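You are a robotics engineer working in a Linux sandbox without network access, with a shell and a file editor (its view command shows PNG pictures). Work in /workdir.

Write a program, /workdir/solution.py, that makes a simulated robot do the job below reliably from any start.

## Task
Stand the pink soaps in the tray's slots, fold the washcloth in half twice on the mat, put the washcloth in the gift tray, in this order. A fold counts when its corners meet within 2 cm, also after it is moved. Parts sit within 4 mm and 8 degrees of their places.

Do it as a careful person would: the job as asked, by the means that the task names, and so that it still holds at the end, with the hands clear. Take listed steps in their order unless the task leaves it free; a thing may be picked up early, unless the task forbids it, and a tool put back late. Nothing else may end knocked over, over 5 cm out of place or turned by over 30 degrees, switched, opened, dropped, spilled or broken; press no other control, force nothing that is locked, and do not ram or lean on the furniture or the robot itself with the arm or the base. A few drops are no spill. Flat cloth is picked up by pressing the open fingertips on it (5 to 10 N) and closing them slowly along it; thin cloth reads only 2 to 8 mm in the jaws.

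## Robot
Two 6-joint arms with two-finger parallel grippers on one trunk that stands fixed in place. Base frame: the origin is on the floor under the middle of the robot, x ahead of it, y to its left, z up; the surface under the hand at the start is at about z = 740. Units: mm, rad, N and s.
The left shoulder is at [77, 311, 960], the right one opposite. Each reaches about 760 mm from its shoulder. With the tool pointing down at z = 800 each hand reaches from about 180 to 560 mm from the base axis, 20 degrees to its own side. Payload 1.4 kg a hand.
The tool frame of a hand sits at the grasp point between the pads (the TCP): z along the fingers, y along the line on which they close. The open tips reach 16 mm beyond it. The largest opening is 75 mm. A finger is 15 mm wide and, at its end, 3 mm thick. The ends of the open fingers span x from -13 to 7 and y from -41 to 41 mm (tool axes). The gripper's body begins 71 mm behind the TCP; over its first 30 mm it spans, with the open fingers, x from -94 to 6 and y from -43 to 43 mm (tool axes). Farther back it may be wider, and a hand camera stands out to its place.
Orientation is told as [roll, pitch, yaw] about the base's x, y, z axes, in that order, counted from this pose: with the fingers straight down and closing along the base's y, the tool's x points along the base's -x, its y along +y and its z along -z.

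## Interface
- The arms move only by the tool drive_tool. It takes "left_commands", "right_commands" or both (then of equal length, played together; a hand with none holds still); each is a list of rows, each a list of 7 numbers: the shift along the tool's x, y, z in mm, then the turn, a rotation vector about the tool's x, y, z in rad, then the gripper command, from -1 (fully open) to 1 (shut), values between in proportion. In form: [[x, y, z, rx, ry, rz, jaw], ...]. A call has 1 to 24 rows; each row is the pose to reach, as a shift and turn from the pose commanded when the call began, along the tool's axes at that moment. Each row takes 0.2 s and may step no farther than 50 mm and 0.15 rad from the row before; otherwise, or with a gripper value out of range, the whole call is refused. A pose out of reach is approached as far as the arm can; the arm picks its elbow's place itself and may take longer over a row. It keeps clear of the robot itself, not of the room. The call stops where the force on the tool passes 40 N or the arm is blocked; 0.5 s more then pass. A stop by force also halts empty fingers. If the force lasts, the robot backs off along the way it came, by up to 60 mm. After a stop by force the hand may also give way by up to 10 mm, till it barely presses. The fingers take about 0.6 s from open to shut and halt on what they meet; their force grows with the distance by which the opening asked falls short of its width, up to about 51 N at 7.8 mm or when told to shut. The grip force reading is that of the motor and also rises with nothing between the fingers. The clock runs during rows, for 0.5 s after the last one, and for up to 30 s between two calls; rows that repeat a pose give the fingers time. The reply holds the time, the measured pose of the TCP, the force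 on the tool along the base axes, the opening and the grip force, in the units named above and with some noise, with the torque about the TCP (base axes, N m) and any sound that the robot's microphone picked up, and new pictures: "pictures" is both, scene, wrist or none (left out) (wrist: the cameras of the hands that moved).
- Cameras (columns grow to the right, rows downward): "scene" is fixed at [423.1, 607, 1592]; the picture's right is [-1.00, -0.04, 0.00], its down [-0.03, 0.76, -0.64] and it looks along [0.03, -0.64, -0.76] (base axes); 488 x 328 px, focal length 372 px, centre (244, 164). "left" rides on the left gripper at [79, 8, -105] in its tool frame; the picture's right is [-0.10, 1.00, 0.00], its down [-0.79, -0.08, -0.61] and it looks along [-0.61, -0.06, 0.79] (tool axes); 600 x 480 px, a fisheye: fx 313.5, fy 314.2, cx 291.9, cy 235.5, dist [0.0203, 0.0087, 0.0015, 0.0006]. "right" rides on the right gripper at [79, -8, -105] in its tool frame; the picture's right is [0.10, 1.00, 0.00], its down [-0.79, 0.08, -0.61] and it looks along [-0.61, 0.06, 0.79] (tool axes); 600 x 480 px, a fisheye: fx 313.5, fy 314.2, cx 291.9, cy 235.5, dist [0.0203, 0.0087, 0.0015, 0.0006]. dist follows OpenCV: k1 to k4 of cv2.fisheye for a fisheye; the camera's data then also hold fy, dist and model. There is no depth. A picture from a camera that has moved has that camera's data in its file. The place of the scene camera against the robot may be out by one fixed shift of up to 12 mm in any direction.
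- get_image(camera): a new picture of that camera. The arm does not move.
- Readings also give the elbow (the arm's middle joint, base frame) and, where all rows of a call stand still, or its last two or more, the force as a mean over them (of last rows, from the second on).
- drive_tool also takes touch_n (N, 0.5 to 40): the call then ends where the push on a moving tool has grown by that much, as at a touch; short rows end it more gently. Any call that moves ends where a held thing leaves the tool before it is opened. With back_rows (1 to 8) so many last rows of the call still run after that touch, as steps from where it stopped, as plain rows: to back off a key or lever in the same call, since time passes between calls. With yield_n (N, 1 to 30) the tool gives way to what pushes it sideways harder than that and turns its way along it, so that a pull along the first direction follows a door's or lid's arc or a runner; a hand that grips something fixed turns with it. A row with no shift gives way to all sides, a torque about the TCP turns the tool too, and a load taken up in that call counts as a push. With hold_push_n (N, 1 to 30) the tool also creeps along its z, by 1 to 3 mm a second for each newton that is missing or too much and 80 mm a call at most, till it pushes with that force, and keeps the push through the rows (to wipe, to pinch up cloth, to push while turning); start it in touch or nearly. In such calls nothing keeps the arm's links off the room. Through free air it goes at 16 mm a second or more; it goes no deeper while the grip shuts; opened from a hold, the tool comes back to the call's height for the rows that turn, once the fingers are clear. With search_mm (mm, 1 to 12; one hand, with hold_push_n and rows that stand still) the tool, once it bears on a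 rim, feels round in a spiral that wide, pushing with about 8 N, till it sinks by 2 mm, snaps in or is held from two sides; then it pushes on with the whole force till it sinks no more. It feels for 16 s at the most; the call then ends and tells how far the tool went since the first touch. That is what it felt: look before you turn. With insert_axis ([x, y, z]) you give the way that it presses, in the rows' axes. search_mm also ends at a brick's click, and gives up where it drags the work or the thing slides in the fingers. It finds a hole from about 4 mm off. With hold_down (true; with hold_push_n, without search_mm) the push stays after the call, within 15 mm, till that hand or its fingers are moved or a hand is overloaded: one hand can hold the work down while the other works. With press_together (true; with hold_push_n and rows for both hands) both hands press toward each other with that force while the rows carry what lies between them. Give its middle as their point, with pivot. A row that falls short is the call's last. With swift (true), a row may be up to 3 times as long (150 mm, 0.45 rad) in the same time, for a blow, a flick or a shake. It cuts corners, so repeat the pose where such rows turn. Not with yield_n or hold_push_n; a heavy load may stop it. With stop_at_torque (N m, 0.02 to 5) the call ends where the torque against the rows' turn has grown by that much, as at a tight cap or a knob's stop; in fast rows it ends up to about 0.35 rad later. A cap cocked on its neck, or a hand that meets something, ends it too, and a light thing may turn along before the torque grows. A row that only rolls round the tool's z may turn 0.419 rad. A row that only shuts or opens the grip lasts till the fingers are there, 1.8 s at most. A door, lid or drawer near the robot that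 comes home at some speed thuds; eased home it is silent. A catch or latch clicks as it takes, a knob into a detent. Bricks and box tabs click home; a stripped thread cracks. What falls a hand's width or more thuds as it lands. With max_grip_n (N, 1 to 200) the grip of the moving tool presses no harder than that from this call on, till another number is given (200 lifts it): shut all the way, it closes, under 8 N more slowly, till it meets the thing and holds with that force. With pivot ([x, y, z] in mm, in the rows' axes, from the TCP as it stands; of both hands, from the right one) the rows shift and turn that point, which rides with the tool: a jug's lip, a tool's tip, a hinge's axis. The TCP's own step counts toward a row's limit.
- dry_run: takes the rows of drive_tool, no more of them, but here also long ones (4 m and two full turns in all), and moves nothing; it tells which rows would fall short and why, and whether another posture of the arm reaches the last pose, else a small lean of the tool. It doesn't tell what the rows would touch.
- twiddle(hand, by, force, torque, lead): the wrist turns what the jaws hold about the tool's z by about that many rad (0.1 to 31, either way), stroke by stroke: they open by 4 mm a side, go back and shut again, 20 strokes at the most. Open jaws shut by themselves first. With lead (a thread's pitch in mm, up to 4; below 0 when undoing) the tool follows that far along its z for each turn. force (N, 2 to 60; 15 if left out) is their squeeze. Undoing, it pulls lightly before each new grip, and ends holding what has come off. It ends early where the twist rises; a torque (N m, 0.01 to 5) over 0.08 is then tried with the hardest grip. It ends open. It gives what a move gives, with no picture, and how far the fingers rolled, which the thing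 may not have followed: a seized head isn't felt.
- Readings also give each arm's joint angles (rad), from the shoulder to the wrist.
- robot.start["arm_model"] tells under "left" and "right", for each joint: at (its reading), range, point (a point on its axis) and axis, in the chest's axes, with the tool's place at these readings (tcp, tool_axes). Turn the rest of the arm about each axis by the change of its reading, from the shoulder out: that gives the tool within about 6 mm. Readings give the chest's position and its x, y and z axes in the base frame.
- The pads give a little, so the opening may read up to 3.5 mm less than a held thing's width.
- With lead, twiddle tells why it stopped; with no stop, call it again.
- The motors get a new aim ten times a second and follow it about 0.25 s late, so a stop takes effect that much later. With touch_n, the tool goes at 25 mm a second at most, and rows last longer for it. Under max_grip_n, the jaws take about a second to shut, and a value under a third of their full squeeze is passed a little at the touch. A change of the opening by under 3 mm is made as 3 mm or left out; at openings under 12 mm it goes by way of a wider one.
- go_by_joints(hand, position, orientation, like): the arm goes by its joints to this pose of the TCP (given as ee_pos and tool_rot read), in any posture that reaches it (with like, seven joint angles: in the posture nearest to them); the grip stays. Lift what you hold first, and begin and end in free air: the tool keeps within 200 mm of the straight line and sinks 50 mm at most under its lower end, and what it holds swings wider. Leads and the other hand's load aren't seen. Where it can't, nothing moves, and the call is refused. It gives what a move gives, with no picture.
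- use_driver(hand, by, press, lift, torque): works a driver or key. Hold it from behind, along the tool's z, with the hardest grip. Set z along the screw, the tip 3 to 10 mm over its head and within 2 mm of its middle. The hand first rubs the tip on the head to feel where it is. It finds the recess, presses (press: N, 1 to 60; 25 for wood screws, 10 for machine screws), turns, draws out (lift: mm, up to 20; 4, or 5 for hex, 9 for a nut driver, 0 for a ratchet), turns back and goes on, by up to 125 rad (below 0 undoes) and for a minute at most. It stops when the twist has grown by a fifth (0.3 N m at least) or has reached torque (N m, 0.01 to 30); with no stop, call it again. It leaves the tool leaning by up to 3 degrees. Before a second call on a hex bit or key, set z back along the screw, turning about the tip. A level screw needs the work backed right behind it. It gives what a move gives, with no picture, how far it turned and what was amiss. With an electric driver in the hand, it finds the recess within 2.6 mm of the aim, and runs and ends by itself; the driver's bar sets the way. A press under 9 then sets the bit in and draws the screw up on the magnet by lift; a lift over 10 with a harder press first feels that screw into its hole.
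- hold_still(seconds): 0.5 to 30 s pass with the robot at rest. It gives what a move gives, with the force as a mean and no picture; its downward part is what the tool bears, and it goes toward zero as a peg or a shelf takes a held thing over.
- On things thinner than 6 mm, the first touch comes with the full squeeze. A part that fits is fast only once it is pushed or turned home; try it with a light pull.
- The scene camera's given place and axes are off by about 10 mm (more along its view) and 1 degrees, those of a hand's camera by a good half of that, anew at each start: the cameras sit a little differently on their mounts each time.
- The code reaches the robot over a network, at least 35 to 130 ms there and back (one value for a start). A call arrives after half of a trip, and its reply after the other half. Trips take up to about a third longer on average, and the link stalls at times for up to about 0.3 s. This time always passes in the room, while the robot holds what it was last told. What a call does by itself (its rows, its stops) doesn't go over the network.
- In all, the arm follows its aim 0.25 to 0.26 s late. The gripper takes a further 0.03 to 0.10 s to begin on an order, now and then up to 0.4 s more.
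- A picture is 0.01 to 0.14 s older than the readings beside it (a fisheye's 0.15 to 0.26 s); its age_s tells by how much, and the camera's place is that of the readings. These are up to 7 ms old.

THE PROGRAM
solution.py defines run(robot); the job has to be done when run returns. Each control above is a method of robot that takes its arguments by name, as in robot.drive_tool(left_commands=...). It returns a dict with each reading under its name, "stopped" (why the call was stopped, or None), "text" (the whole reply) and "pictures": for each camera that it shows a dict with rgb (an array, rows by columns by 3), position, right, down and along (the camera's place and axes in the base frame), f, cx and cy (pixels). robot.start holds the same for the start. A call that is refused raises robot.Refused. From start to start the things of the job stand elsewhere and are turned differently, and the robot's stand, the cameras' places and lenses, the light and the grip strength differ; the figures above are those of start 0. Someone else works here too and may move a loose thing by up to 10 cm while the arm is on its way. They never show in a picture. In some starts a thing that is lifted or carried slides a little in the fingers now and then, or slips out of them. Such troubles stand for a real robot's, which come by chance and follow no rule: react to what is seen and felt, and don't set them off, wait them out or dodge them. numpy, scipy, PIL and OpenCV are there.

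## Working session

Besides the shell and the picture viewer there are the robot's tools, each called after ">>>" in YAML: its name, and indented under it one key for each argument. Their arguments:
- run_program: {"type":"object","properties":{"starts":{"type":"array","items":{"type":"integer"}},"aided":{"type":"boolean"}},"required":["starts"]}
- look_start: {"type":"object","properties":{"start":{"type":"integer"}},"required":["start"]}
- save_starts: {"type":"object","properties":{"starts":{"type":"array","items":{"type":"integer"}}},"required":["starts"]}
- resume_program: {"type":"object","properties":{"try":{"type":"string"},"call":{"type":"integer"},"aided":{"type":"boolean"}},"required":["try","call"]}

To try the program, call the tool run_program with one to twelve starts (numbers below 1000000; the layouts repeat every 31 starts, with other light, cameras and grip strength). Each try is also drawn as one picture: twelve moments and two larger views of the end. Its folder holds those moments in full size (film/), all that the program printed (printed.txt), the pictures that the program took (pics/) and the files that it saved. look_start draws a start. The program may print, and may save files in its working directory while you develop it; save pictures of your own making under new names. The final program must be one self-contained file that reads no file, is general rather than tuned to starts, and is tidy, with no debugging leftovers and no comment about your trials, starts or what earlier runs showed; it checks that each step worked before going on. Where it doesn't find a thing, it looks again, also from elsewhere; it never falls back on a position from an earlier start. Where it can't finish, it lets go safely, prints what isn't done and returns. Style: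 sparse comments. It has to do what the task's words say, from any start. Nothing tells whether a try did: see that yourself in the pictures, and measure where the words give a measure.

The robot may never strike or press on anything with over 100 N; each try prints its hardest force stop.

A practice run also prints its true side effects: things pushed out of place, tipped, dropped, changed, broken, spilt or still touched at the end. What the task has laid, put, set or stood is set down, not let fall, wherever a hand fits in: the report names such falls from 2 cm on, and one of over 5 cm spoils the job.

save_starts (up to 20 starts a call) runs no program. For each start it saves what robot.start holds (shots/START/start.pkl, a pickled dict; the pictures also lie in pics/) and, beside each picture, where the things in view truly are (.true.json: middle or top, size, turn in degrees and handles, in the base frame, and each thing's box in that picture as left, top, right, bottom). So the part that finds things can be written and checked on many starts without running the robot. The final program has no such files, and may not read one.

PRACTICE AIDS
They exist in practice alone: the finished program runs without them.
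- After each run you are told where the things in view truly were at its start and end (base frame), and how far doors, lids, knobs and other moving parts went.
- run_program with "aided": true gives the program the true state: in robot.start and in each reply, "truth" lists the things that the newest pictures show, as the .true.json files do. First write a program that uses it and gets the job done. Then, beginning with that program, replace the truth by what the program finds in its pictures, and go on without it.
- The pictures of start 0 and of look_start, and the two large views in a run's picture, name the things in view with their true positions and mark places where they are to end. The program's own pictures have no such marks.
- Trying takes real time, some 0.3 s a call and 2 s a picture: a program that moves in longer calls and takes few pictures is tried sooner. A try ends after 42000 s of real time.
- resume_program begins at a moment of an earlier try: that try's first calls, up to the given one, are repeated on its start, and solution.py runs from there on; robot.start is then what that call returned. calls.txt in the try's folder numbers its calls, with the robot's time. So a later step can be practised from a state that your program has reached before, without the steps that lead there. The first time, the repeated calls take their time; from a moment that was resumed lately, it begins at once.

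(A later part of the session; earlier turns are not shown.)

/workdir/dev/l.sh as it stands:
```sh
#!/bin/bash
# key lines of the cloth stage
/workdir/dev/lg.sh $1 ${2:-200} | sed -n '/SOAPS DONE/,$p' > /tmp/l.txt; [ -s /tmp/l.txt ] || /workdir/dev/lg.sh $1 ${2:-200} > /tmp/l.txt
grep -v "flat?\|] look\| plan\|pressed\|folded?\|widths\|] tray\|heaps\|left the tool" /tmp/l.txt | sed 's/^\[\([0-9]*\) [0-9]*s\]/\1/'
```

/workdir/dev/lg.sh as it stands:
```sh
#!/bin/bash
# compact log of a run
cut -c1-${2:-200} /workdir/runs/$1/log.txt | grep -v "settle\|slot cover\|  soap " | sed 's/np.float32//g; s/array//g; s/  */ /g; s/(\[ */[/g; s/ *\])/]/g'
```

>>> run_program:
  starts: [8,22,21,4]
  aided: true

```text
start 8: the program ran to its end; ended at 627 s after 348 calls; force stops 0; side effects: none; picture: runs/054_start8/film.png
truly, at the start (base frame, mm): gift tray middle [248.0, -549.0, 756.0], turned -159.0 degrees; guest soap middle [515.0, 22.0, 767.0], turned -154.0 degrees; guest soap middle [557.0, -174.0, 767.0], turned -32.0 degrees; guest soap middle [744.0, -294.0, 767.0], turned -80.0 degrees; guest soap middle [609.0, -339.0, 767.0], turned 45.0 degrees; washcloth middle [359.0, -283.0, 760.0], its own corners [[410.0, -317.0, 745.0], [350.0, -385.0, 745.0], [289.0, -199.0, 747.0], [457.0, -164.0, 746.0]], 38% lying open; mat top [387.0, -303.0, 742.0], turned -135.0 degrees; gift tray top [279.0, -536.0, 746.0], turned -159.0 degrees; banded soap bar middle [578.0, -55.0, 755.0], turned -49.0 degrees; brown mailer right inner wall middle [644.0, 11.0, 741.0], turned to -0.0 degrees (shut 90.0, open 0.0); brown mailer right front ear middle [638.0, 115.0, 741.0], turned to -0.0 degrees (shut 90.0, open 0.0); brown mailer right wall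 top middle [665.0, 33.0, 741.0], turned to -0.0 degrees (shut 90.0, open 0.0)
truly, at the end (base frame, mm): gift tray middle [247.0, -548.0, 756.0], turned -159.0 degrees; guest soap middle [168.0, -605.0, 772.0], turned 21.0 degrees; guest soap middle [185.0, -652.0, 772.0], turned -159.0 degrees; guest soap middle [132.0, -511.0, 772.0], turned 21.0 degrees; guest soap middle [151.0, -557.0, 772.0], turned -159.0 degrees; washcloth middle [276.0, -547.0, 759.0], its own corners [[188.0, -520.0, 754.0], [194.0, -515.0, 749.0], [196.0, -513.0, 766.0], [184.0, -519.0, 762.0]], 26% lying open; mat top [387.0, -303.0, 742.0], turned -135.0 degrees; gift tray top [279.0, -536.0, 747.0], turned -159.0 degrees
truly, parts that move: brown mailer right inner wall turns from 90 (shut) to 0 (open) degrees: -0 at the start, -0 to -0 on the way, -0 at the end; brown mailer right front ear turns from 90 (shut) to 0 (open) degrees: -0 at the start, -0 to -0 on the way, -0 at the end; brown mailer right wall top turns from 90 (shut) to 0 (open) degrees: -0 at the start, -0 to -0 on the way, -0 at the end; brown mailer right outer wall turns from 90 (shut) to 0 (open) degrees: -0 at the start, -0 to -0 on the way, -0 at the end; brown mailer right back ear turns from 90 (shut) to 0 (open) degrees: 0 at the start, 0 to 0 on the way, 0 at the end; brown mailer front wall turns from 90 (shut) to 0 (open) degrees: 0 at the start, 0 to 0 on the way, 0 at the end; brown mailer right lid wing turns from 90 (shut) to 0 (open) degrees: 0 at the start, 0 to 0 on the way, 0 at the end; brown mailer back wall turns from 90 (shut) to 0 (open) degrees: -0 at the start, -0 to -0 on the way, -0 at the end
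Done.

start 22: the program ran to its end; ended at 1501 s after 817 calls; force stops 0; side effects: none; picture: runs/054_start22/film.png
truly, at the start (base frame, mm): gift tray middle [221.0, -486.0, 756.0], turned 27.0 degrees; guest soap middle [474.0, -22.0, 767.0], turned 71.0 degrees; guest soap middle [676.0, -321.0, 767.0], turned -75.0 degrees; guest soap middle [581.0, -170.0, 767.0], turned -1.0 degrees; guest soap middle [640.0, -245.0, 767.0], turned 120.0 degrees; washcloth middle [390.0, -260.0, 762.0], its own corners [[401.0, -266.0, 745.0], [390.0, -381.0, 745.0], [308.0, -175.0, 745.0], [490.0, -159.0, 747.0]], 37% lying open; mat top [387.0, -303.0, 742.0], turned -135.0 degrees; gift tray top [191.0, -502.0, 746.0], turned 27.0 degrees
truly, at the end (base frame, mm): gift tray middle [222.0, -486.0, 756.0], turned 27.0 degrees; guest soap middle [340.0, -510.0, 774.0], turned 27.0 degrees; guest soap middle [272.0, -377.0, 774.0], turned 27.0 degrees; guest soap middle [317.0, -466.0, 774.0], turned 27.0 degrees; guest soap middle [293.0, -421.0, 774.0], turned 26.0 degrees; washcloth middle [199.0, -501.0, 760.0], its own corners [[251.0, -426.0, 764.0], [244.0, -426.0, 750.0], [233.0, -425.0, 774.0], [243.0, -422.0, 764.0]], 26% lying open; mat top [387.0, -303.0, 742.0], turned -135.0 degrees; gift tray top [192.0, -502.0, 746.0], turned 27.0 degrees
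truly, parts that move: brown mailer right inner wall turns from 90 (shut) to 0 (open) degrees: -0 at the start, -0 to -0 on the way, -0 at the end; brown mailer right wall top turns from 90 (shut) to 0 (open) degrees: -0 at the start, -0 to -0 on the way, -0 at the end; brown mailer right front ear turns from 90 (shut) to 0 (open) degrees: -0 at the start, -0 to -0 on the way, -0 at the end; brown mailer right outer wall turns from 90 (shut) to 0 (open) degrees: -0 at the start, -0 to -0 on the way, -0 at the end; brown mailer right back ear turns from 90 (shut) to 0 (open) degrees: 0 at the start, 0 to 0 on the way, 0 at the end; brown mailer front wall turns from 90 (shut) to 0 (open) degrees: 0 at the start, 0 to 0 on the way, 0 at the end; brown mailer right lid wing turns from 90 (shut) to 0 (open) degrees: 0 at the start, 0 to 0 on the way, 0 at the end; brown mailer back wall turns from 90 (shut) to 0 (open) degrees: -0 at the start, -0 to -0 on the way, -0 at the end
Done.

start 21: the program ran to its end; ended at 2013 s after 1159 calls; force stops 0; side effects: none; picture: runs/054_start21/film.png
truly, at the start (base frame, mm): gift tray middle [303.0, -593.0, 756.0], turned -82.0 degrees; guest soap middle [545.0, -11.0, 767.0], turned -123.0 degrees; guest soap middle [542.0, -143.0, 767.0], turned 89.0 degrees; guest soap middle [602.0, -184.0, 767.0], turned -179.0 degrees; guest soap middle [692.0, -275.0, 767.0], turned -47.0 degrees; washcloth middle [415.0, -320.0, 762.0], its own corners [[443.0, -331.0, 745.0], [418.0, -439.0, 746.0], [325.0, -235.0, 745.0], [519.0, -226.0, 746.0]], 41% lying open; mat top [423.0, -338.0, 742.0], turned -135.0 degrees; gift tray top [298.0, -559.0, 746.0], turned -82.0 degrees; banded soap bar middle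 [614.0, -91.0, 755.0], turned -49.0 degrees
truly, at the end (base frame, mm): gift tray middle [303.0, -592.0, 757.0], turned -82.0 degrees; guest soap middle [290.0, -688.0, 772.0], turned 98.0 degrees; guest soap middle [388.0, -675.0, 772.0], turned -82.0 degrees; guest soap middle [340.0, -681.0, 772.0], turned 97.0 degrees; guest soap middle [241.0, -695.0, 772.0], turned -82.0 degrees; washcloth middle [421.0, -225.0, 754.0], its own corners [[347.0, -186.0, 774.0], [350.0, -173.0, 769.0], [345.0, -171.0, 749.0], [346.0, -179.0, 745.0]], 26% lying open; mat top [423.0, -338.0, 742.0], turned -135.0 degrees; gift tray top [298.0, -558.0, 747.0], turned -82.0 degrees
truly, parts that move: brown mailer right inner wall turns from 90 (shut) to 0 (open) degrees: -0 at the start, -0 to -0 on the way, -0 at the end; brown mailer right wall top turns from 90 (shut) to 0 (open) degrees: -0 at the start, -0 to -0 on the way, -0 at the end; brown mailer right front ear turns from 90 (shut) to 0 (open) degrees: -0 at the start, -0 to -0 on the way, -0 at the end; brown mailer right outer wall turns from 90 (shut) to 0 (open) degrees: -0 at the start, -0 to -0 on the way, -0 at the end; brown mailer right back ear turns from 90 (shut) to 0 (open) degrees: 0 at the start, 0 to 0 on the way, 0 at the end; brown mailer right lid wing turns from 90 (shut) to 0 (open) degrees: 0 at the start, 0 to 0 on the way, 0 at the end; brown mailer front wall turns from 90 (shut) to 0 (open) degrees: 0 at the start, 0 to 0 on the way, 0 at the end; brown mailer back wall turns from 90 (shut) to 0 (open) degrees: -0 at the start, -0 to -0 on the way, -0 at the end
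Done.

start 4: the program ran to its end; ended at 707 s after 420 calls; force stops 0; side effects: none; picture: runs/054_start4/film.png
truly, at the start (base frame, mm): gift tray middle [195.0, -584.0, 755.0], turned -135.0 degrees; guest soap middle [487.0, -83.0, 767.0], turned -21.0 degrees; guest soap middle [703.0, -199.0, 767.0], turned -98.0 degrees; guest soap middle [696.0, -322.0, 767.0], turned -39.0 degrees; guest soap middle [583.0, -172.0, 767.0], turned -130.0 degrees; washcloth middle [389.0, -357.0, 760.0], its own corners [[398.0, -368.0, 745.0], [369.0, -477.0, 745.0], [326.0, -259.0, 745.0], [507.0, -284.0, 747.0]], 39% lying open; mat top [423.0, -338.0, 742.0], turned -135.0 degrees; gift tray top [219.0, -560.0, 745.0], turned -135.0 degrees; banded soap bar middle [614.0, -91.0, 755.0], turned -49.0 degrees
truly, at the end (base frame, mm): gift tray middle [198.0, -582.0, 755.0], turned -134.0 degrees; guest soap middle [150.0, -666.0, 772.0], turned -134.0 degrees; guest soap middle [79.0, -597.0, 772.0], turned 46.0 degrees; guest soap middle [114.0, -631.0, 772.0], turned -134.0 degrees; guest soap middle [186.0, -702.0, 772.0], turned 46.0 degrees; washcloth middle [228.0, -558.0, 758.0], its own corners [[229.0, -468.0, 773.0], [236.0, -471.0, 763.0], [226.0, -468.0, 753.0], [238.0, -467.0, 748.0]], 25% lying open; mat top [423.0, -338.0, 742.0], turned -135.0 degrees; gift tray top [221.0, -558.0, 745.0], turned -134.0 degrees
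truly, parts that move: brown mailer right inner wall turns from 90 (shut) to 0 (open) degrees: -0 at the start, -0 to -0 on the way, -0 at the end; brown mailer right wall top turns from 90 (shut) to 0 (open) degrees: -0 at the start, -0 to -0 on the way, -0 at the end; brown mailer right front ear turns from 90 (shut) to 0 (open) degrees: -0 at the start, -0 to -0 on the way, -0 at the end; brown mailer right outer wall turns from 90 (shut) to 0 (open) degrees: -0 at the start, -0 to -0 on the way, -0 at the end; brown mailer right back ear turns from 90 (shut) to 0 (open) degrees: 0 at the start, 0 to 0 on the way, 0 at the end; brown mailer front wall turns from 90 (shut) to 0 (open) degrees: 0 at the start, 0 to 0 on the way, 0 at the end; brown mailer right lid wing turns from 90 (shut) to 0 (open) degrees: 0 at the start, 0 to 0 on the way, 0 at the end; brown mailer back wall turns from 90 (shut) to 0 (open) degrees: -0 at the start, -0 to -0 on the way, -0 at the end
Done.
```

```bash
cd /workdir; for s in 8 4; do echo "== $s"; dev/l.sh 054_start$s 170 | grep -v "tray?\|^[0-9]* shut\|^[0-9]* led"; done
```

```text
== 8
162 SOAPS DONE
172 SPREAD [[418.29, -179.95], [378.92, -336.11]]
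196 SPREAD [[288.07, -197.74], [387.04, -403.29]]
222 FLAT C (-136,-136,3) (140,-133,9) (137,133,1) (-140,136,3) span 388
223 FOLD 1 1.00 C (-136,-136,3) (140,-133,9) (137,133,1) (-140,136,3) span 388
259 HALF [ 385.12 -256.59 0.26 1. ] C (-49,-145,9) (-64,-132,3) (-60,142,5) (-65,131,9) span 287
262 seen [-68.5 132. ] [-63.4 140.2] ledges -0.0 8.2 true (-60,142,5) (-65,131,9)
265 seen [ -48.4 -145.1] [ -64.2 -145.1] ledges 15.8 -0.0 true (-64,-132,3) (-49,-145,9)
272 stroked [-20. -92.] [-19. -4.] short [-1.29 -0. ] z 7.95 [ 4. 0.6 -0.4] C (-62,-146,9) (-65,-132,3) (-60,142,5) (-65,131,9) span 288
276 seen [-67.6 131.4] [-62.4 140. ] ledges -0.0 8.6 true (-60,142,5) (-65,131,9)
282 seen [ -60.7 -147.2] [ -63.6 -147.3] ledges 1.4 0.0 true (-65,-132,3) (-62,-146,9)
283 FOLD 2 [ 389.68 -253.11 0.27 1. ] -2.41 C (-69,-147,9) (-71,-133,3) (-64,140,5) (-69,129,9) span 288
303 QUARTER [ 404.37 -322.65 0.28 1. ] C (-66,-73,8) (-68,-62,3) (-63,-65,21) (-64,-76,18) span 14
306 seen [-64.1 -67.5] [-67.1 -66.8] [-64.9 -80.6] [-64.9 -79.6] true (-68,-62,3) (-66,-73,8) (-64,-76,18) (-63,-65,21)
306 spread 14.0
317 STOW C (-66,-73,8) (-68,-62,3) (-63,-65,21) (-64,-76,18) span 14
340 IN TRAY [ 270.42 -550.09 -1.14 1. ] C (-65,-71,12) (-67,-63,7) (-68,-61,24) (-68,-74,20) span 13
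346 seen [-69.7 -63.1] [-63.4 -62.9] [-68.9 -75.9] [-68.4 -76.6] true (-67,-63,7) (-65,-71,12) (-68,-74,20) (-68,-61,24)
346 spread 14.6
347 CLOTH DONE C (-65,-71,12) (-67,-63,7) (-68,-61,24) (-68,-74,20) span 13
== 4
200 SOAPS DONE
211 SPREAD [[357.43, -269.74], [357.59, -447.88]]
237 FLAT C (-138,-138,5) (135,-133,10) (139,134,2) (-132,138,2) span 388
237 SPREAD [[363.24, -190.7], [388.57, -419.21]]
262 FLAT C (137,-134,4) (-138,-138,3) (-137,140,2) (133,135,14) span 387
263 FOLD 1 -1.00 C (137,-134,4) (-138,-138,3) (-137,140,2) (133,135,14) span 387
298 HALF [ 414.66 -301.73 -0.01 -1. ] C (-61,135,3) (-49,141,7) (-61,-135,11) (-59,-141,3) span 282
301 seen [-47.9 142.1] [-58.7 141.9] ledges 10.8 -0.2 true (-61,135,3) (-49,141,7)
304 seen [ -64.1 -133. ] [ -61.6 -139.2] ledges -0.0 6.2 true (-59,-141,3) (-61,-135,11)
313 stroked [-20. -92.] [ 0. -23.] short [ 2.44 -0.63] z 6.89 [-3.6 -4.2 2.3] C (-61,134,3) (-52,134,8) (-62,-143,11) (-59,-143,3) span 277
317 seen [-52.4 134.2] [-60. 134.2] ledges 7.6 0.0 true (-61,134,3) (-52,133,8)
323 seen [ -63. -143.3] [ -60.1 -143.3] ledges -0.0 -0.0 true (-59,-143,3) (-62,-144,9)
332 stroked [-20. -92.] [ 0. -16.] short [ 1.4 -1.12] z 7.04 [-2.6 -3.3 3. ] C (-61,134,3) (-58,121,9) (-60,-156,10) (-59,-143,3) span 290
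336 seen [-56.8 123.3] [-60. 137.4] ledges 3.2 14.0 true (-61,134,3) (-58,122,9)
342 seen [ -61.1 -153. ] [ -61.4 -153. ] ledges -0.0 -0.0 true (-59,-143,3) (-59,-155,7)
343 FOLD 2 [ 423.73 -301.45 -0. -1. ] 3.04 C (-71,134,3) (-68,122,9) (-66,-155,7) (-66,-143,3) span 289
363 QUARTER [ 420.51 -228.11 -0.03 -1. ] C (-69,-57,29) (-63,-62,24) (-66,-79,8) (-65,-67,3) span 22
366 seen [-72.8 -57.4] [-68. -63.3] [-70.4 -77.1] [-70.4 -76.9] true (-65,-67,3) (-66,-79,8) (-63,-62,24) (-69,-57,29)
366 spread 19.8
375 stroked [-15. -29.] [ 5. -8.] short [ 2.81 -1.6 ] z 15.07 [-3.7 -3.2 2.5] C (-65,-60,32) (-60,-65,27) (-66,-80,10) (-65,-67,3) span 20
379 seen [-67. -62.7] [-68. -63.3] [-67.9 -79.9] [-67.9 -79.9] true (-65,-67,3) (-66,-80,7) (-59,-68,24) (-65,-63,30)
379 spread 17.2
389 STOW C (-65,-63,30) (-59,-68,24) (-66,-80,7) (-65,-67,3) span 17
412 IN TRAY [ 227.51 -559.55 -0.88 -1. ] C (-72,-61,31) (-65,-64,21) (-74,-58,11) (-67,-68,6) span 12
418 seen [-71.8 -60.6] [-63.6 -66.6] [-72.6 -58.6] [-67.1 -67.6] true (-67,-68,6) (-74,-58,11) (-65,-64,21) (-72,-61,31)
418 spread 12.0
419 CLOTH DONE C (-72,-61,31) (-65,-64,21) (-74,-58,11) (-67,-68,6) span 12
```

```bash
cd /workdir; for s in 22; do echo "== $s"; dev/l.sh 054_start$s 150 | grep -v "tray?\|^[0-9]* shut\|^[0-9]* led"; done; grep -h "tray?" runs/054_start*/log.txt | awk '{print $4"/"$5}' | tr '\n' ' '
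```

```text
== 22
160 SOAPS DONE
171 SPREAD [[455.3 , -171.41], [379.51, -354.06]]
195 SPREAD [[462.72, -88.27], [407.97, -266.68]]
219 SPREAD [[364.43, -251.06], [405.4 , -380.91]]
243 SPREAD [[382.08, -82.55], [581.47, -212.45]]
267 SPREAD [[500.28, -86.03], [603.13, -297.91]]
292 SPREAD [[479.81, -88.26], [600.08, -289.59]]
316 SPREAD [[366.4 , -165.41], [373.52, -325.2]]
344 SPREAD [[469.08, -39.46], [562.51, -233.02]]
369 FLAT C (-135,138,1) (-133,-138,10) (136,-133,1) (140,137,1) span 387
370 FOLD 1 -1.00 C (-135,138,1) (-133,-138,10) (136,-133,1) (140,137,1) span 387
410 HALF [ 401.58 -268.25 0.27 -1. ] C (-55,-139,8) (-51,135,16) (-66,136,6) (-70,-141,4) span 277
413 seen [-52. 140.7] [-67.2 140.7] ledges 15.2 0.0 true (-66,136,6) (-51,135,16)
417 seen [ -54.4 -139.4] [ -68.7 -139.4] ledges 14.3 -0.0 true (-70,-141,4) (-55,-139,8)
424 stroked [-20. -92.] [-16. -15.] short [-0.52 0.67] z 7.24 [ 3.8 -1.2 0. ] C (-61,-147,8) (-55,128,17) (-66,136,6) (-72,-141,4) span 283
428 seen [-56.3 132.4] [-69. 135.4] ledges 12.7 3.0 true (-66,136,6) (-55,128,17)
432 seen [ -62.8 -147.8] [ -72. -147.8] ledges 9.3 -0.0 true (-71,-141,4) (-61,-147,8)
440 stroked [-20. -92.] [-10. -11.] short [-0.43 -1.05] z 7.08 [ 3.5 -1.6 -0.2] C (-62,-148,7) (-55,128,17) (-66,136,6) (-71,-141,4) span 283
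444 seen [-56.2 130.7] [-68.8 137. ] ledges 12.5 6.4 true (-66,136,6) (-55,128,17)
447 seen [ -62.8 -146.9] [ -70.9 -146.9] ledges 8.1 -0.0 true (-71,-141,4) (-62,-148,8)
454 stroked [-20. -92.] [-9. -7.] short [ 1.2 -0.54] z 7.73 [ 2.6 -1. -1.1] C (-64,-147,7) (-56,128,17) (-66,136,6) (-71,-141,4) span 283
458 seen [-56. 131.5] [-69. 137.1] ledges 13.0 5.6 true (-66,136,6) (-56,128,17)
461 seen [ -64. -146.6] [ -70.8 -146.6] ledges 6.8 -0.0 true (-71,-141,4) (-63,-147,7)
470 stroked [-20. -92.] [-7. -8.] short [-0.99 0.45] z 7.55 [ 3.8 -1.4 -1.4] C (-64,-148,6) (-56,127,17) (-66,136,6) (-71,-141,4) span 284
474 seen [-55.5 132.1] [-67.4 139. ] ledges 11.9 6.9 true (-66,136,6) (-56,127,17)
477 seen [ -63.8 -146.7] [ -70.8 -146.7] ledges 6.9 -0.0 true (-71,-141,4) (-63,-148,7)
478 FOLD 2 [ 406.25 -268.24 0.29 -1. ] -4.08 C (-64,-151,7) (-63,124,17) (-73,133,6) (-73,-144,4) span 284
498 QUARTER [ 374.55 -207.45 0.27 -1. ] C (-53,-80,8) (-54,-64,15) (-66,-51,23) (-61,-75,4) span 31
501 seen [-62.8 -51.2] [-60.9 -72.4] [-60.6 -74.4] [-52.1 -79.6] true (-61,-75,4) (-53,-80,8) (-54,-64,15) (-66,-51,23)
501 spread 30.4
508 stroked [-19. -30.] [ 2. -23.] short [ 0.9 -1.1] z 15.50 [-1.7 -3.1 1.9] C (-51,-87,7) (-53,-73,16) (-64,-70,25) (-61,-75,4) span 22
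512 seen [-64.2 -70.8] [-60.9 -72.4] [-63.4 -75.1] [-52.6 -87.4] true (-61,-75,4) (-51,-87,6) (-52,-72,15) (-64,-68,23)
512 spread 20.2
512 UNFOLD
521 SURPRISE the fingers missed the washcloth
531 SPREAD [[408.34, -145.54], [346.09, -258.76]]
555 SPREAD [[508. , -90.9], [569.31, -225.33]]
579 SPREAD [[464. , -154.82], [572.21, -261.09]]
603 SPREAD [[492.19, -90.01], [481.52, -311.78]]
627 SPREAD [[394.3 , -219.12], [509.85, -322.03]]
651 SPREAD [[361.7 , -231.68], [507.94, -343.97]]
676 FLAT C (-135,141,3) (138,141,1) (140,-130,11) (-135,-135,8) span 389
677 FOLD 1 -1.00 C (-135,141,3) (138,141,1) (140,-130,11) (-135,-135,8) span 389
715 HALF [ 406.62 -268.1 0.26 -1. ] C (-45,-144,9) (-65,-132,8) (-59,143,3) (-61,131,14) span 288
718 seen [-60.4 133.5] [-59.1 145.2] ledges 0.0 11.7 true (-59,143,3) (-61,131,14)
721 seen [ -47.2 -144.3] [ -65.3 -144.3] ledges 18.0 -0.0 true (-65,-132,8) (-45,-144,9)
729 stroked [-20. -92.] [-21. 1.] short [-0.49 -0.2 ] z 7.53 [ 2.2 1.4 -1.4] C (-63,-141,13) (-65,-132,7) (-59,143,3) (-61,131,14) span 284
733 seen [-63.3 134.9] [-61.6 146.5] ledges -0.2 11.6 true (-59,143,3) (-61,131,14)
739 seen [ -63.9 -139.8] [ -64.6 -139.8] ledges 0.0 -0.0 true (-65,-132,6) (-64,-141,12)
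740 FOLD 2 [ 414.22 -275.11 0.27 -1. ] 0.59 C (-68,-150,12) (-70,-141,6) (-65,134,3) (-67,122,14) span 284
760 QUARTER [ 387.69 -209.1 0.26 -1. ] C (-61,-79,12) (-63,-70,6) (-59,-54,34) (-63,-66,20) span 25
763 seen [-60.3 -59. ] [-62.2 -66.3] [-62.4 -78.4] [-62.4 -78.6] true (-63,-70,6) (-61,-79,12) (-63,-66,20) (-59,-54,34)
763 spread 19.7
771 stroked [-23. -30.] [-3. -9.] short [ 0.15 -0.97] z 14.83 [ 3.9 -1.6 0.6] C (-61,-79,10) (-63,-71,3) (-59,-63,29) (-63,-68,15) span 16
775 seen [-59.2 -66.1] [-62.2 -66.3] [-62.6 -78.4] [-62.6 -78.6] true (-63,-70,5) (-61,-79,11) (-63,-68,17) (-60,-62,34)
775 spread 13.0
786 STOW C (-61,-79,11) (-63,-70,5) (-60,-62,34) (-63,-68,17) span 17
809 IN TRAY [ 191.56 -508.09 5. -1. ] C (-63,-76,22) (-65,-70,8) (-69,-59,32) (-69,-70,22) span 18
815 seen [-64.9 -55. ] [-63.6 -67.1] [-67.9 -66.1] [-62.6 -72.6] true (-65,-70,8) (-63,-76,22) (-69,-70,22) (-69,-59,32)
815 spread 17.8
816 CLOTH DONE C (-63,-76,22) (-65,-70,8) (-69,-59,32) (-69,-70,22) span 18
0/3357 0/1709 10/947 0/1727 0/1463 0/2191 0/3323 0/1727 0/1737 0/3360 0/1735 0/1734 0/2947 0/1107 0/1469 0/2263 0/2203 0/1854 0/1156 0/1156 0/1856 0/1853 0/1847 0/1135 0/1852 0/1850 0/1779 0/1851 0/1867 0/1859 0/1155 0/1137 0/1188 0/1137 0/1897 0/1748 0/3114 0/674 0/665 0/1065 0/2897 0/3171 0/3149 0/3166 0/2430 0/3109 
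```

```bash
cd /workdir; dev/l.sh 054_start21 150 | grep -v "tray?\|^[0-9]* shut\|^[0-9]* led" | head -90; dev/lg.sh 054_start21 200 | tail -22
```

```text
143 SOAPS DONE
154 SPREAD [[419.41, -215.68], [449. , -365.28]]
178 SPREAD [[408.8 , -144.96], [425.85, -359.16]]
202 SPREAD [[448.57, -110.94], [604.88, -248.01]]
227 FLAT C (138,-132,7) (-138,-137,3) (-134,138,1) (140,140,1) span 392
228 FOLD 1 -1.00 C (138,-132,7) (-138,-137,3) (-134,138,1) (140,140,1) span 392
263 HALF [ 436.69 -303.71 0.29 -1. ] C (-67,138,3) (-57,135,8) (-50,-141,10) (-66,-137,10) span 280
266 seen [-59.7 133.8] [-68.7 138.6] ledges 9.0 4.7 true (-67,138,3) (-57,135,8)
269 seen [ -52.5 -142.2] [ -68.2 -142.2] ledges 15.6 -0.0 true (-50,-141,10) (-66,-137,10)
276 stroked [-20. -92.] [-18. -8.] short [-0.62 -0.11] z 8.10 [ 5.7 -1.1 -1.1] C (-67,138,3) (-61,132,8) (-60,-145,12) (-68,-137,10) span 283
280 seen [-61.9 133.2] [-68.4 140.2] ledges 6.5 6.9 true (-67,138,3) (-61,132,8)
283 seen [ -62.6 -147.8] [ -68. -147.8] ledges 5.4 -0.0 true (-68,-137,8) (-61,-146,10)
291 stroked [-20. -92.] [-6. -7.] short [-1.46 -0.57] z 8.43 [ 5.2 -0.8 -0.5] C (-67,138,3) (-63,129,9) (-62,-148,9) (-68,-138,6) span 286
295 seen [-64.4 127.7] [-68.7 138.3] ledges 4.3 10.6 true (-67,138,3) (-63,129,9)
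298 seen [ -61.5 -147.7] [ -66.6 -147.7] ledges 5.1 -0.0 true (-68,-137,7) (-62,-148,10)
299 FOLD 2 [ 440.28 -303.2 0.28 -1. ] -0.45 C (-69,138,3) (-65,129,9) (-67,-148,10) (-73,-137,7) span 286
320 QUARTER [ 415.19 -241.08 0.27 -1. ] C (-66,-61,25) (-60,-73,26) (-61,-77,8) (-67,-70,7) span 17
323 seen [-68.4 -58.9] [-65.7 -69.5] [-69.1 -69.1] [-62.4 -77.9] true (-67,-70,7) (-61,-77,8) (-66,-61,25) (-60,-73,26)
323 spread 19.9
331 stroked [-19. -30.] [ 1. -13.] short [ 0.79 -0.57] z 16.19 [-1.3 -3. 2.5] C (-65,-68,26) (-58,-80,27) (-60,-84,10) (-67,-71,6) span 17
335 seen [-68.4 -65.9] [-65.7 -69.5] [-69.1 -69.9] [-61.1 -83.1] true (-68,-71,4) (-60,-84,7) (-59,-80,26) (-66,-68,27)
335 spread 18.7
335 UNFOLD
344 SURPRISE the fingers missed the washcloth
353 SPREAD [[449.47, -185.08], [386.06, -296.42]]
378 DRAG [[531.34, -226.53]]
400 DRAG [[387.65, -305.34]]
422 SPREAD [[441.97, -142.91], [406.37, -252.18]]
446 DRAG [[487.48, -202.42]]
467 DRAG [[593.39, -228.69]]
489 SPREAD [[443.62, -205.], [425.38, -372.23]]
514 FLAT C (-141,138,1) (-133,-135,12) (142,-132,1) (136,137,8) span 391
515 FOLD 1 -1.00 C (-141,138,1) (-133,-135,12) (142,-132,1) (136,137,8) span 391
555 HALF [ 430. -305.86 0.26 -1. ] C (-62,-134,7) (-43,140,20) (-56,133,3) (-58,-143,3) span 283
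558 seen [-44. 141.5] [-56.9 141.9] ledges 12.9 0.4 true (-56,133,3) (-43,140,20)
561 seen [ -63.4 -134.2] [ -58.4 -142.6] ledges -0.0 8.4 true (-58,-143,3) (-62,-134,7)
569 stroked [-20. -92.] [ 0. -25.] short [ 1.36 -0.45] z 6.87 [-1.8 -2.6 3. ] C (-61,-151,6) (-49,124,19) (-56,133,4) (-57,-145,3) span 284
573 seen [-48.5 125.6] [-56.3 132.5] ledges 7.8 6.9 true (-56,133,4) (-49,124,19)
579 seen [ -62.5 -151.8] [ -56.4 -151.8] ledges -0.0 -0.0 true (-57,-145,3) (-61,-151,6)
588 stroked [-20. -92.] [ 0. -8.] short [0.68 0.22] z 7.23 [-2.1 -3.5 1.1] C (-60,-153,5) (-51,121,19) (-56,133,4) (-57,-145,3) span 286
592 seen [-50.4 123.8] [-54.9 133.7] ledges 4.5 9.9 true (-56,133,4) (-51,121,19)
598 seen [ -63. -152.1] [ -55.9 -152.1] ledges -0.3 -0.0 true (-57,-145,3) (-60,-153,6)
607 stroked [-20. -92.] [13. -2.] short [1.43 0.19] z 6.95 [-4.9 -1.8 2.8] C (-59,-151,6) (-54,119,19) (-57,133,4) (-56,-145,3) span 284
611 seen [-54.1 121.8] [-57.4 133. ] ledges 3.3 11.2 true (-57,133,4) (-54,119,19)
617 seen [ -58.1 -152.9] [ -53.9 -152.9] ledges -0.0 -0.0 true (-56,-145,3) (-58,-151,6)
618 FOLD 2 [ 441.33 -297.86 0.26 -1. ] 0.18 C (-71,-146,6) (-67,124,19) (-70,138,4) (-69,-140,3) span 284
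638 QUARTER [ 418.35 -233.72 0.21 -1. ] C (-71,-74,6) (-64,-71,13) (-68,-58,25) (-68,-68,3) span 16
641 seen [-68.9 -59.6] [-65.2 -65.9] [-70.9 -74.6] [-70.6 -74.6] true (-68,-68,3) (-71,-74,6) (-64,-71,13) (-68,-58,25)
641 spread 15.2
649 stroked [-19. -30.] [ 1. -8.] short [ 0.74 -0.64] z 16.57 [-1.9 -3.4 1.2] C (-70,-78,5) (-64,-77,12) (-67,-64,26) (-68,-68,3) span 14
653 seen [-68.5 -65. ] [-65.2 -65.9] [-69.9 -78.6] [-70.1 -78.9] true (-68,-68,3) (-70,-78,5) (-64,-77,12) (-68,-63,26)
653 spread 14.0
664 STOW C (-70,-78,5) (-64,-77,12) (-68,-63,26) (-68,-68,3) span 15
703 IN TRAY [ 298.76 -550.09 0.1 -1. ] C (-61,-75,11) (-59,-73,17) (-66,-60,27) (-55,-70,9) span 16
709 SURPRISE a corner of the washcloth can't be made out
717 IN TRAY [ 296.85 -538.89 0.07 -1. ] C (-62,-61,11) (-60,-60,17) (-67,-47,27) (-56,-57,9) span 16
723 SURPRISE a corner of the washcloth can't be made out
756 IN TRAY [ 302.61 -541.7 0.04 -1. ] C (-69,-63,11) (-67,-62,17) (-74,-48,27) (-63,-59,9) span 16
762 SURPRISE a corner of the washcloth can't be made out
795 UNFOLD
804 SURPRISE the fingers missed the washcloth
819 DRAG [[260.45, -598.49]]
839 DRAG [[368.32, -313.46]]
861 SPREAD [[431.42, -223.04], [499.71, -303.01]]
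884 SPREAD [[479.54, -156.09], [560.24, -362.7]]
907 DRAG [[334.89, -198.6]]
928 SPREAD [[375.48, -235.61], [498.36, -324.66]]
942 ! ["left hand out of reach, approached as far as the arm can: row 1 (row 1: the arm can't take that pose from this posture; short by 0.0
951 SPREAD [[433.24, -210.26], [543.19, -301.2]]
974 SPREAD [[470.24, -118.58], [315.86, -280.41]]
997 SPREAD [[337.4 , -213.33], [413.13, -412.33]]
1022 FLAT C (143,-131,9) (-133,-137,3) (-137,140,3) (139,134,2) span 389
1023 FOLD 1 -1.00 C (143,-131,9) (-133,-137,3) (-137,140,3) (139,134,2) span 389
1058 HALF [ 434.18 -306.97 0.29 -1. ] C (-64,130,3) (-52,138,5) (-63,-138,8) (-58,-146,5) span 284
1061 seen [-53.1 141.1] [-63.3 141.9] ledges 10.2 0.7 true (-64,130,3) (-52,138,5)
1064 seen [ -65.4 -137. ] [ -59.4 -143.8] ledges 0.3 6.8 true (-58,-146,5) (-63,-138,8)
1071 stroked [-20. -92.] [ 0. -23.] short [ 1.01 -1.2 ] z 7.54 [-1.8 -3.3 1.8] C (-65,130,3) (-57,128,8) (-62,-149,8) (-58,-148,3) span 279
1075 seen [-60. 127.] [-65.6 129.5] ledges 5.6 2.5 true (-65,130,3) (-57,128,8)
1081 seen [ -63.7 -150.1] [ -55.1 -150.1] ledges -0.0 -0.0 true (-58,-148,3) (-61,-150,8)
1089 stroked [-20. -92.] [ 0. -13.] short [ 1.04 -0.28] z 7.07 [-1.8 -3. 2.6] C (-65,130,3) (-62,120,8) (-60,-157,7) (-58,-148,3) span 287
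1093 seen [-64. 118.6] [-64.4 129.1] ledges 1.3 10.5 true (-65,130,3) (-62,120,8)
1099 seen [ -62.3 -155.3] [ -53.6 -155.3] ledges 0.1 -0.0 true (-58,-148,3) (-61,-156,7)
1108 stroked [-20. -92.] [15. -1.] short [3.76 0.62] z 6.91 [-5.8 -1.7 3.1] C (-65,130,3) (-63,120,8) (-56,-154,7) (-55,-146,3) span 284
1112 seen [-64.6 119.5] [-64.6 130.5] ledges 1.2 11.0 true (-65,130,3) (-63,120,8)
1118 seen [ -57.1 -156.2] [ -50.4 -156.2] ledges -0.0 -0.0 true (-56,-146,3) (-55,-155,7)
1127 stroked [-20. -92.] [13. 0.] short [2.95 1.29] z 6.66 [-5.7 -1.2 4.5] C (-65,130,3) (-64,119,8) (-52,-153,7) (-56,-146,3) span 283
1131 seen [-66.4 116.9] [-64.4 129.5] ledges 0.0 12.6 true (-65,130,3) (-64,119,8)
1134 seen [ -53.3 -153.4] [ -56.8 -153.4] ledges 3.6 -0.0 true (-56,-146,3) (-51,-154,7)
1135 FOLD 2 [ 440.11 -296.59 0.25 -1. ] 1.55 C (-68,141,3) (-68,130,8) (-65,-143,7) (-70,-135,3) span 284
1154 IN TRAY [ 417.82 -229.08 0.17 -1. ] C (-70,-52,32) (-65,-64,27) (-70,-67,7) (-70,-59,3) span 15
[1099 1934s] seen [ -62.3 -155.3] [ -53.6 -155.3] ledges 0.1 -0.0 true (-58,-148,3) (-61,-156,7)
[1099 1934s] plan <<run_path>.Task object at 0x7f1d50d44e50> cost 0.66 0.00 [('right', [[-26.0, 0.0], [-26.0, 0.0]]]
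[1103 1941s] pressed [-1.4 -0.5 6.5 3.3]
[1108 1946s] stroked [-20. -92.] [15. -1.] short [3.76 0.62] z 6.91 [-5.8 -1.7 3.1] C (-65,130,3) (-63,120,8) (-56,-154,7) (-55,-146,3) span 284
[1112 1950s] seen [-64.6 119.5] [-64.6 130.5] ledges 1.2 11.0 true (-65,130,3) (-63,120,8)
[1118 1957s] seen [ -57.1 -156.2] [ -50.4 -156.2] ledges -0.0 -0.0 true (-56,-146,3) (-55,-155,7)
[1118 1957s] plan <<run_path>.Task object at 0x7f1d50d44950> cost 0.66 0.00 [('right', [[-29.0, 0.0], [-29.0, 0.0]]]
[1122 1964s] pressed [-0.3 -0.7 6.6 3.8]
[1127 1968s] stroked [-20. -92.] [13. 0.] short [2.95 1.29] z 6.66 [-5.7 -1.2 4.5] C (-65,130,3) (-64,119,8) (-52,-153,7) (-56,-146,3) span 283
[1131 1972s] seen [-66.4 116.9] [-64.4 129.5] ledges 0.0 12.6 true (-65,130,3) (-64,119,8)
[1134 1976s] seen [ -53.3 -153.4] [ -56.8 -153.4] ledges 3.6 -0.0 true (-56,-146,3) (-51,-154,7)
[1134 1976s] plan right cost 0.01 0.00 [('right', [[14.0, 0.0], [14.0, 0.0]]]
[1135 1976s] FOLD 2 [ 440.11 -296.59 0.25 -1. ] 1.55 C (-68,141,3) (-68,130,8) (-65,-143,7) (-70,-135,3) span 284
[1139 1983s] pressed [ 0.7 -1.2 3.3 6.2]
[1141 1991s] shut (6.5, [4.3 , 1.49]) C (-49,129,3) (-47,126,24) (-66,-143,6) (-70,-135,3) span 272
[1144 1995s] led (6.5, [1.11, -1.27, -0.17]) C (-57,-63,25) (-62,-80,57) (-68,-143,7) (-70,-135,3) span 81
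[1153 2006s] look [ 416.65 -229.61] 19073 True [0.76 0.88 1.26 1.83 3.99] C (-71,-59,32) (-65,-71,27) (-69,-74,7) (-70,-66,3) span 15
[1153 2006s] folded? [ 417.82 -229.08 0.17 -1. ] [-0.08 0.03 1.02 1.39] [[-1.0, 2.0], [-1.0, 3.0], [0.0, 2.0], [-3.0, 2.0]]
[1154 2006s] IN TRAY [ 417.82 -229.08 0.17 -1. ] C (-70,-52,32) (-65,-64,27) (-70,-67,7) (-70,-59,3) span 15
[1157 2009s] seen [-72.9 -54.5] [-70.6 -55.9] [-70.6 -67.4] [-70.9 -67.4] true (-70,-59,3) (-70,-67,7) (-65,-64,27) (-70,-52,32)
[1157 2009s] spread 13.1
[1158 2009s] CLOTH DONE C (-70,-52,32) (-65,-64,27) (-70,-67,7) (-70,-59,3) span 15
```

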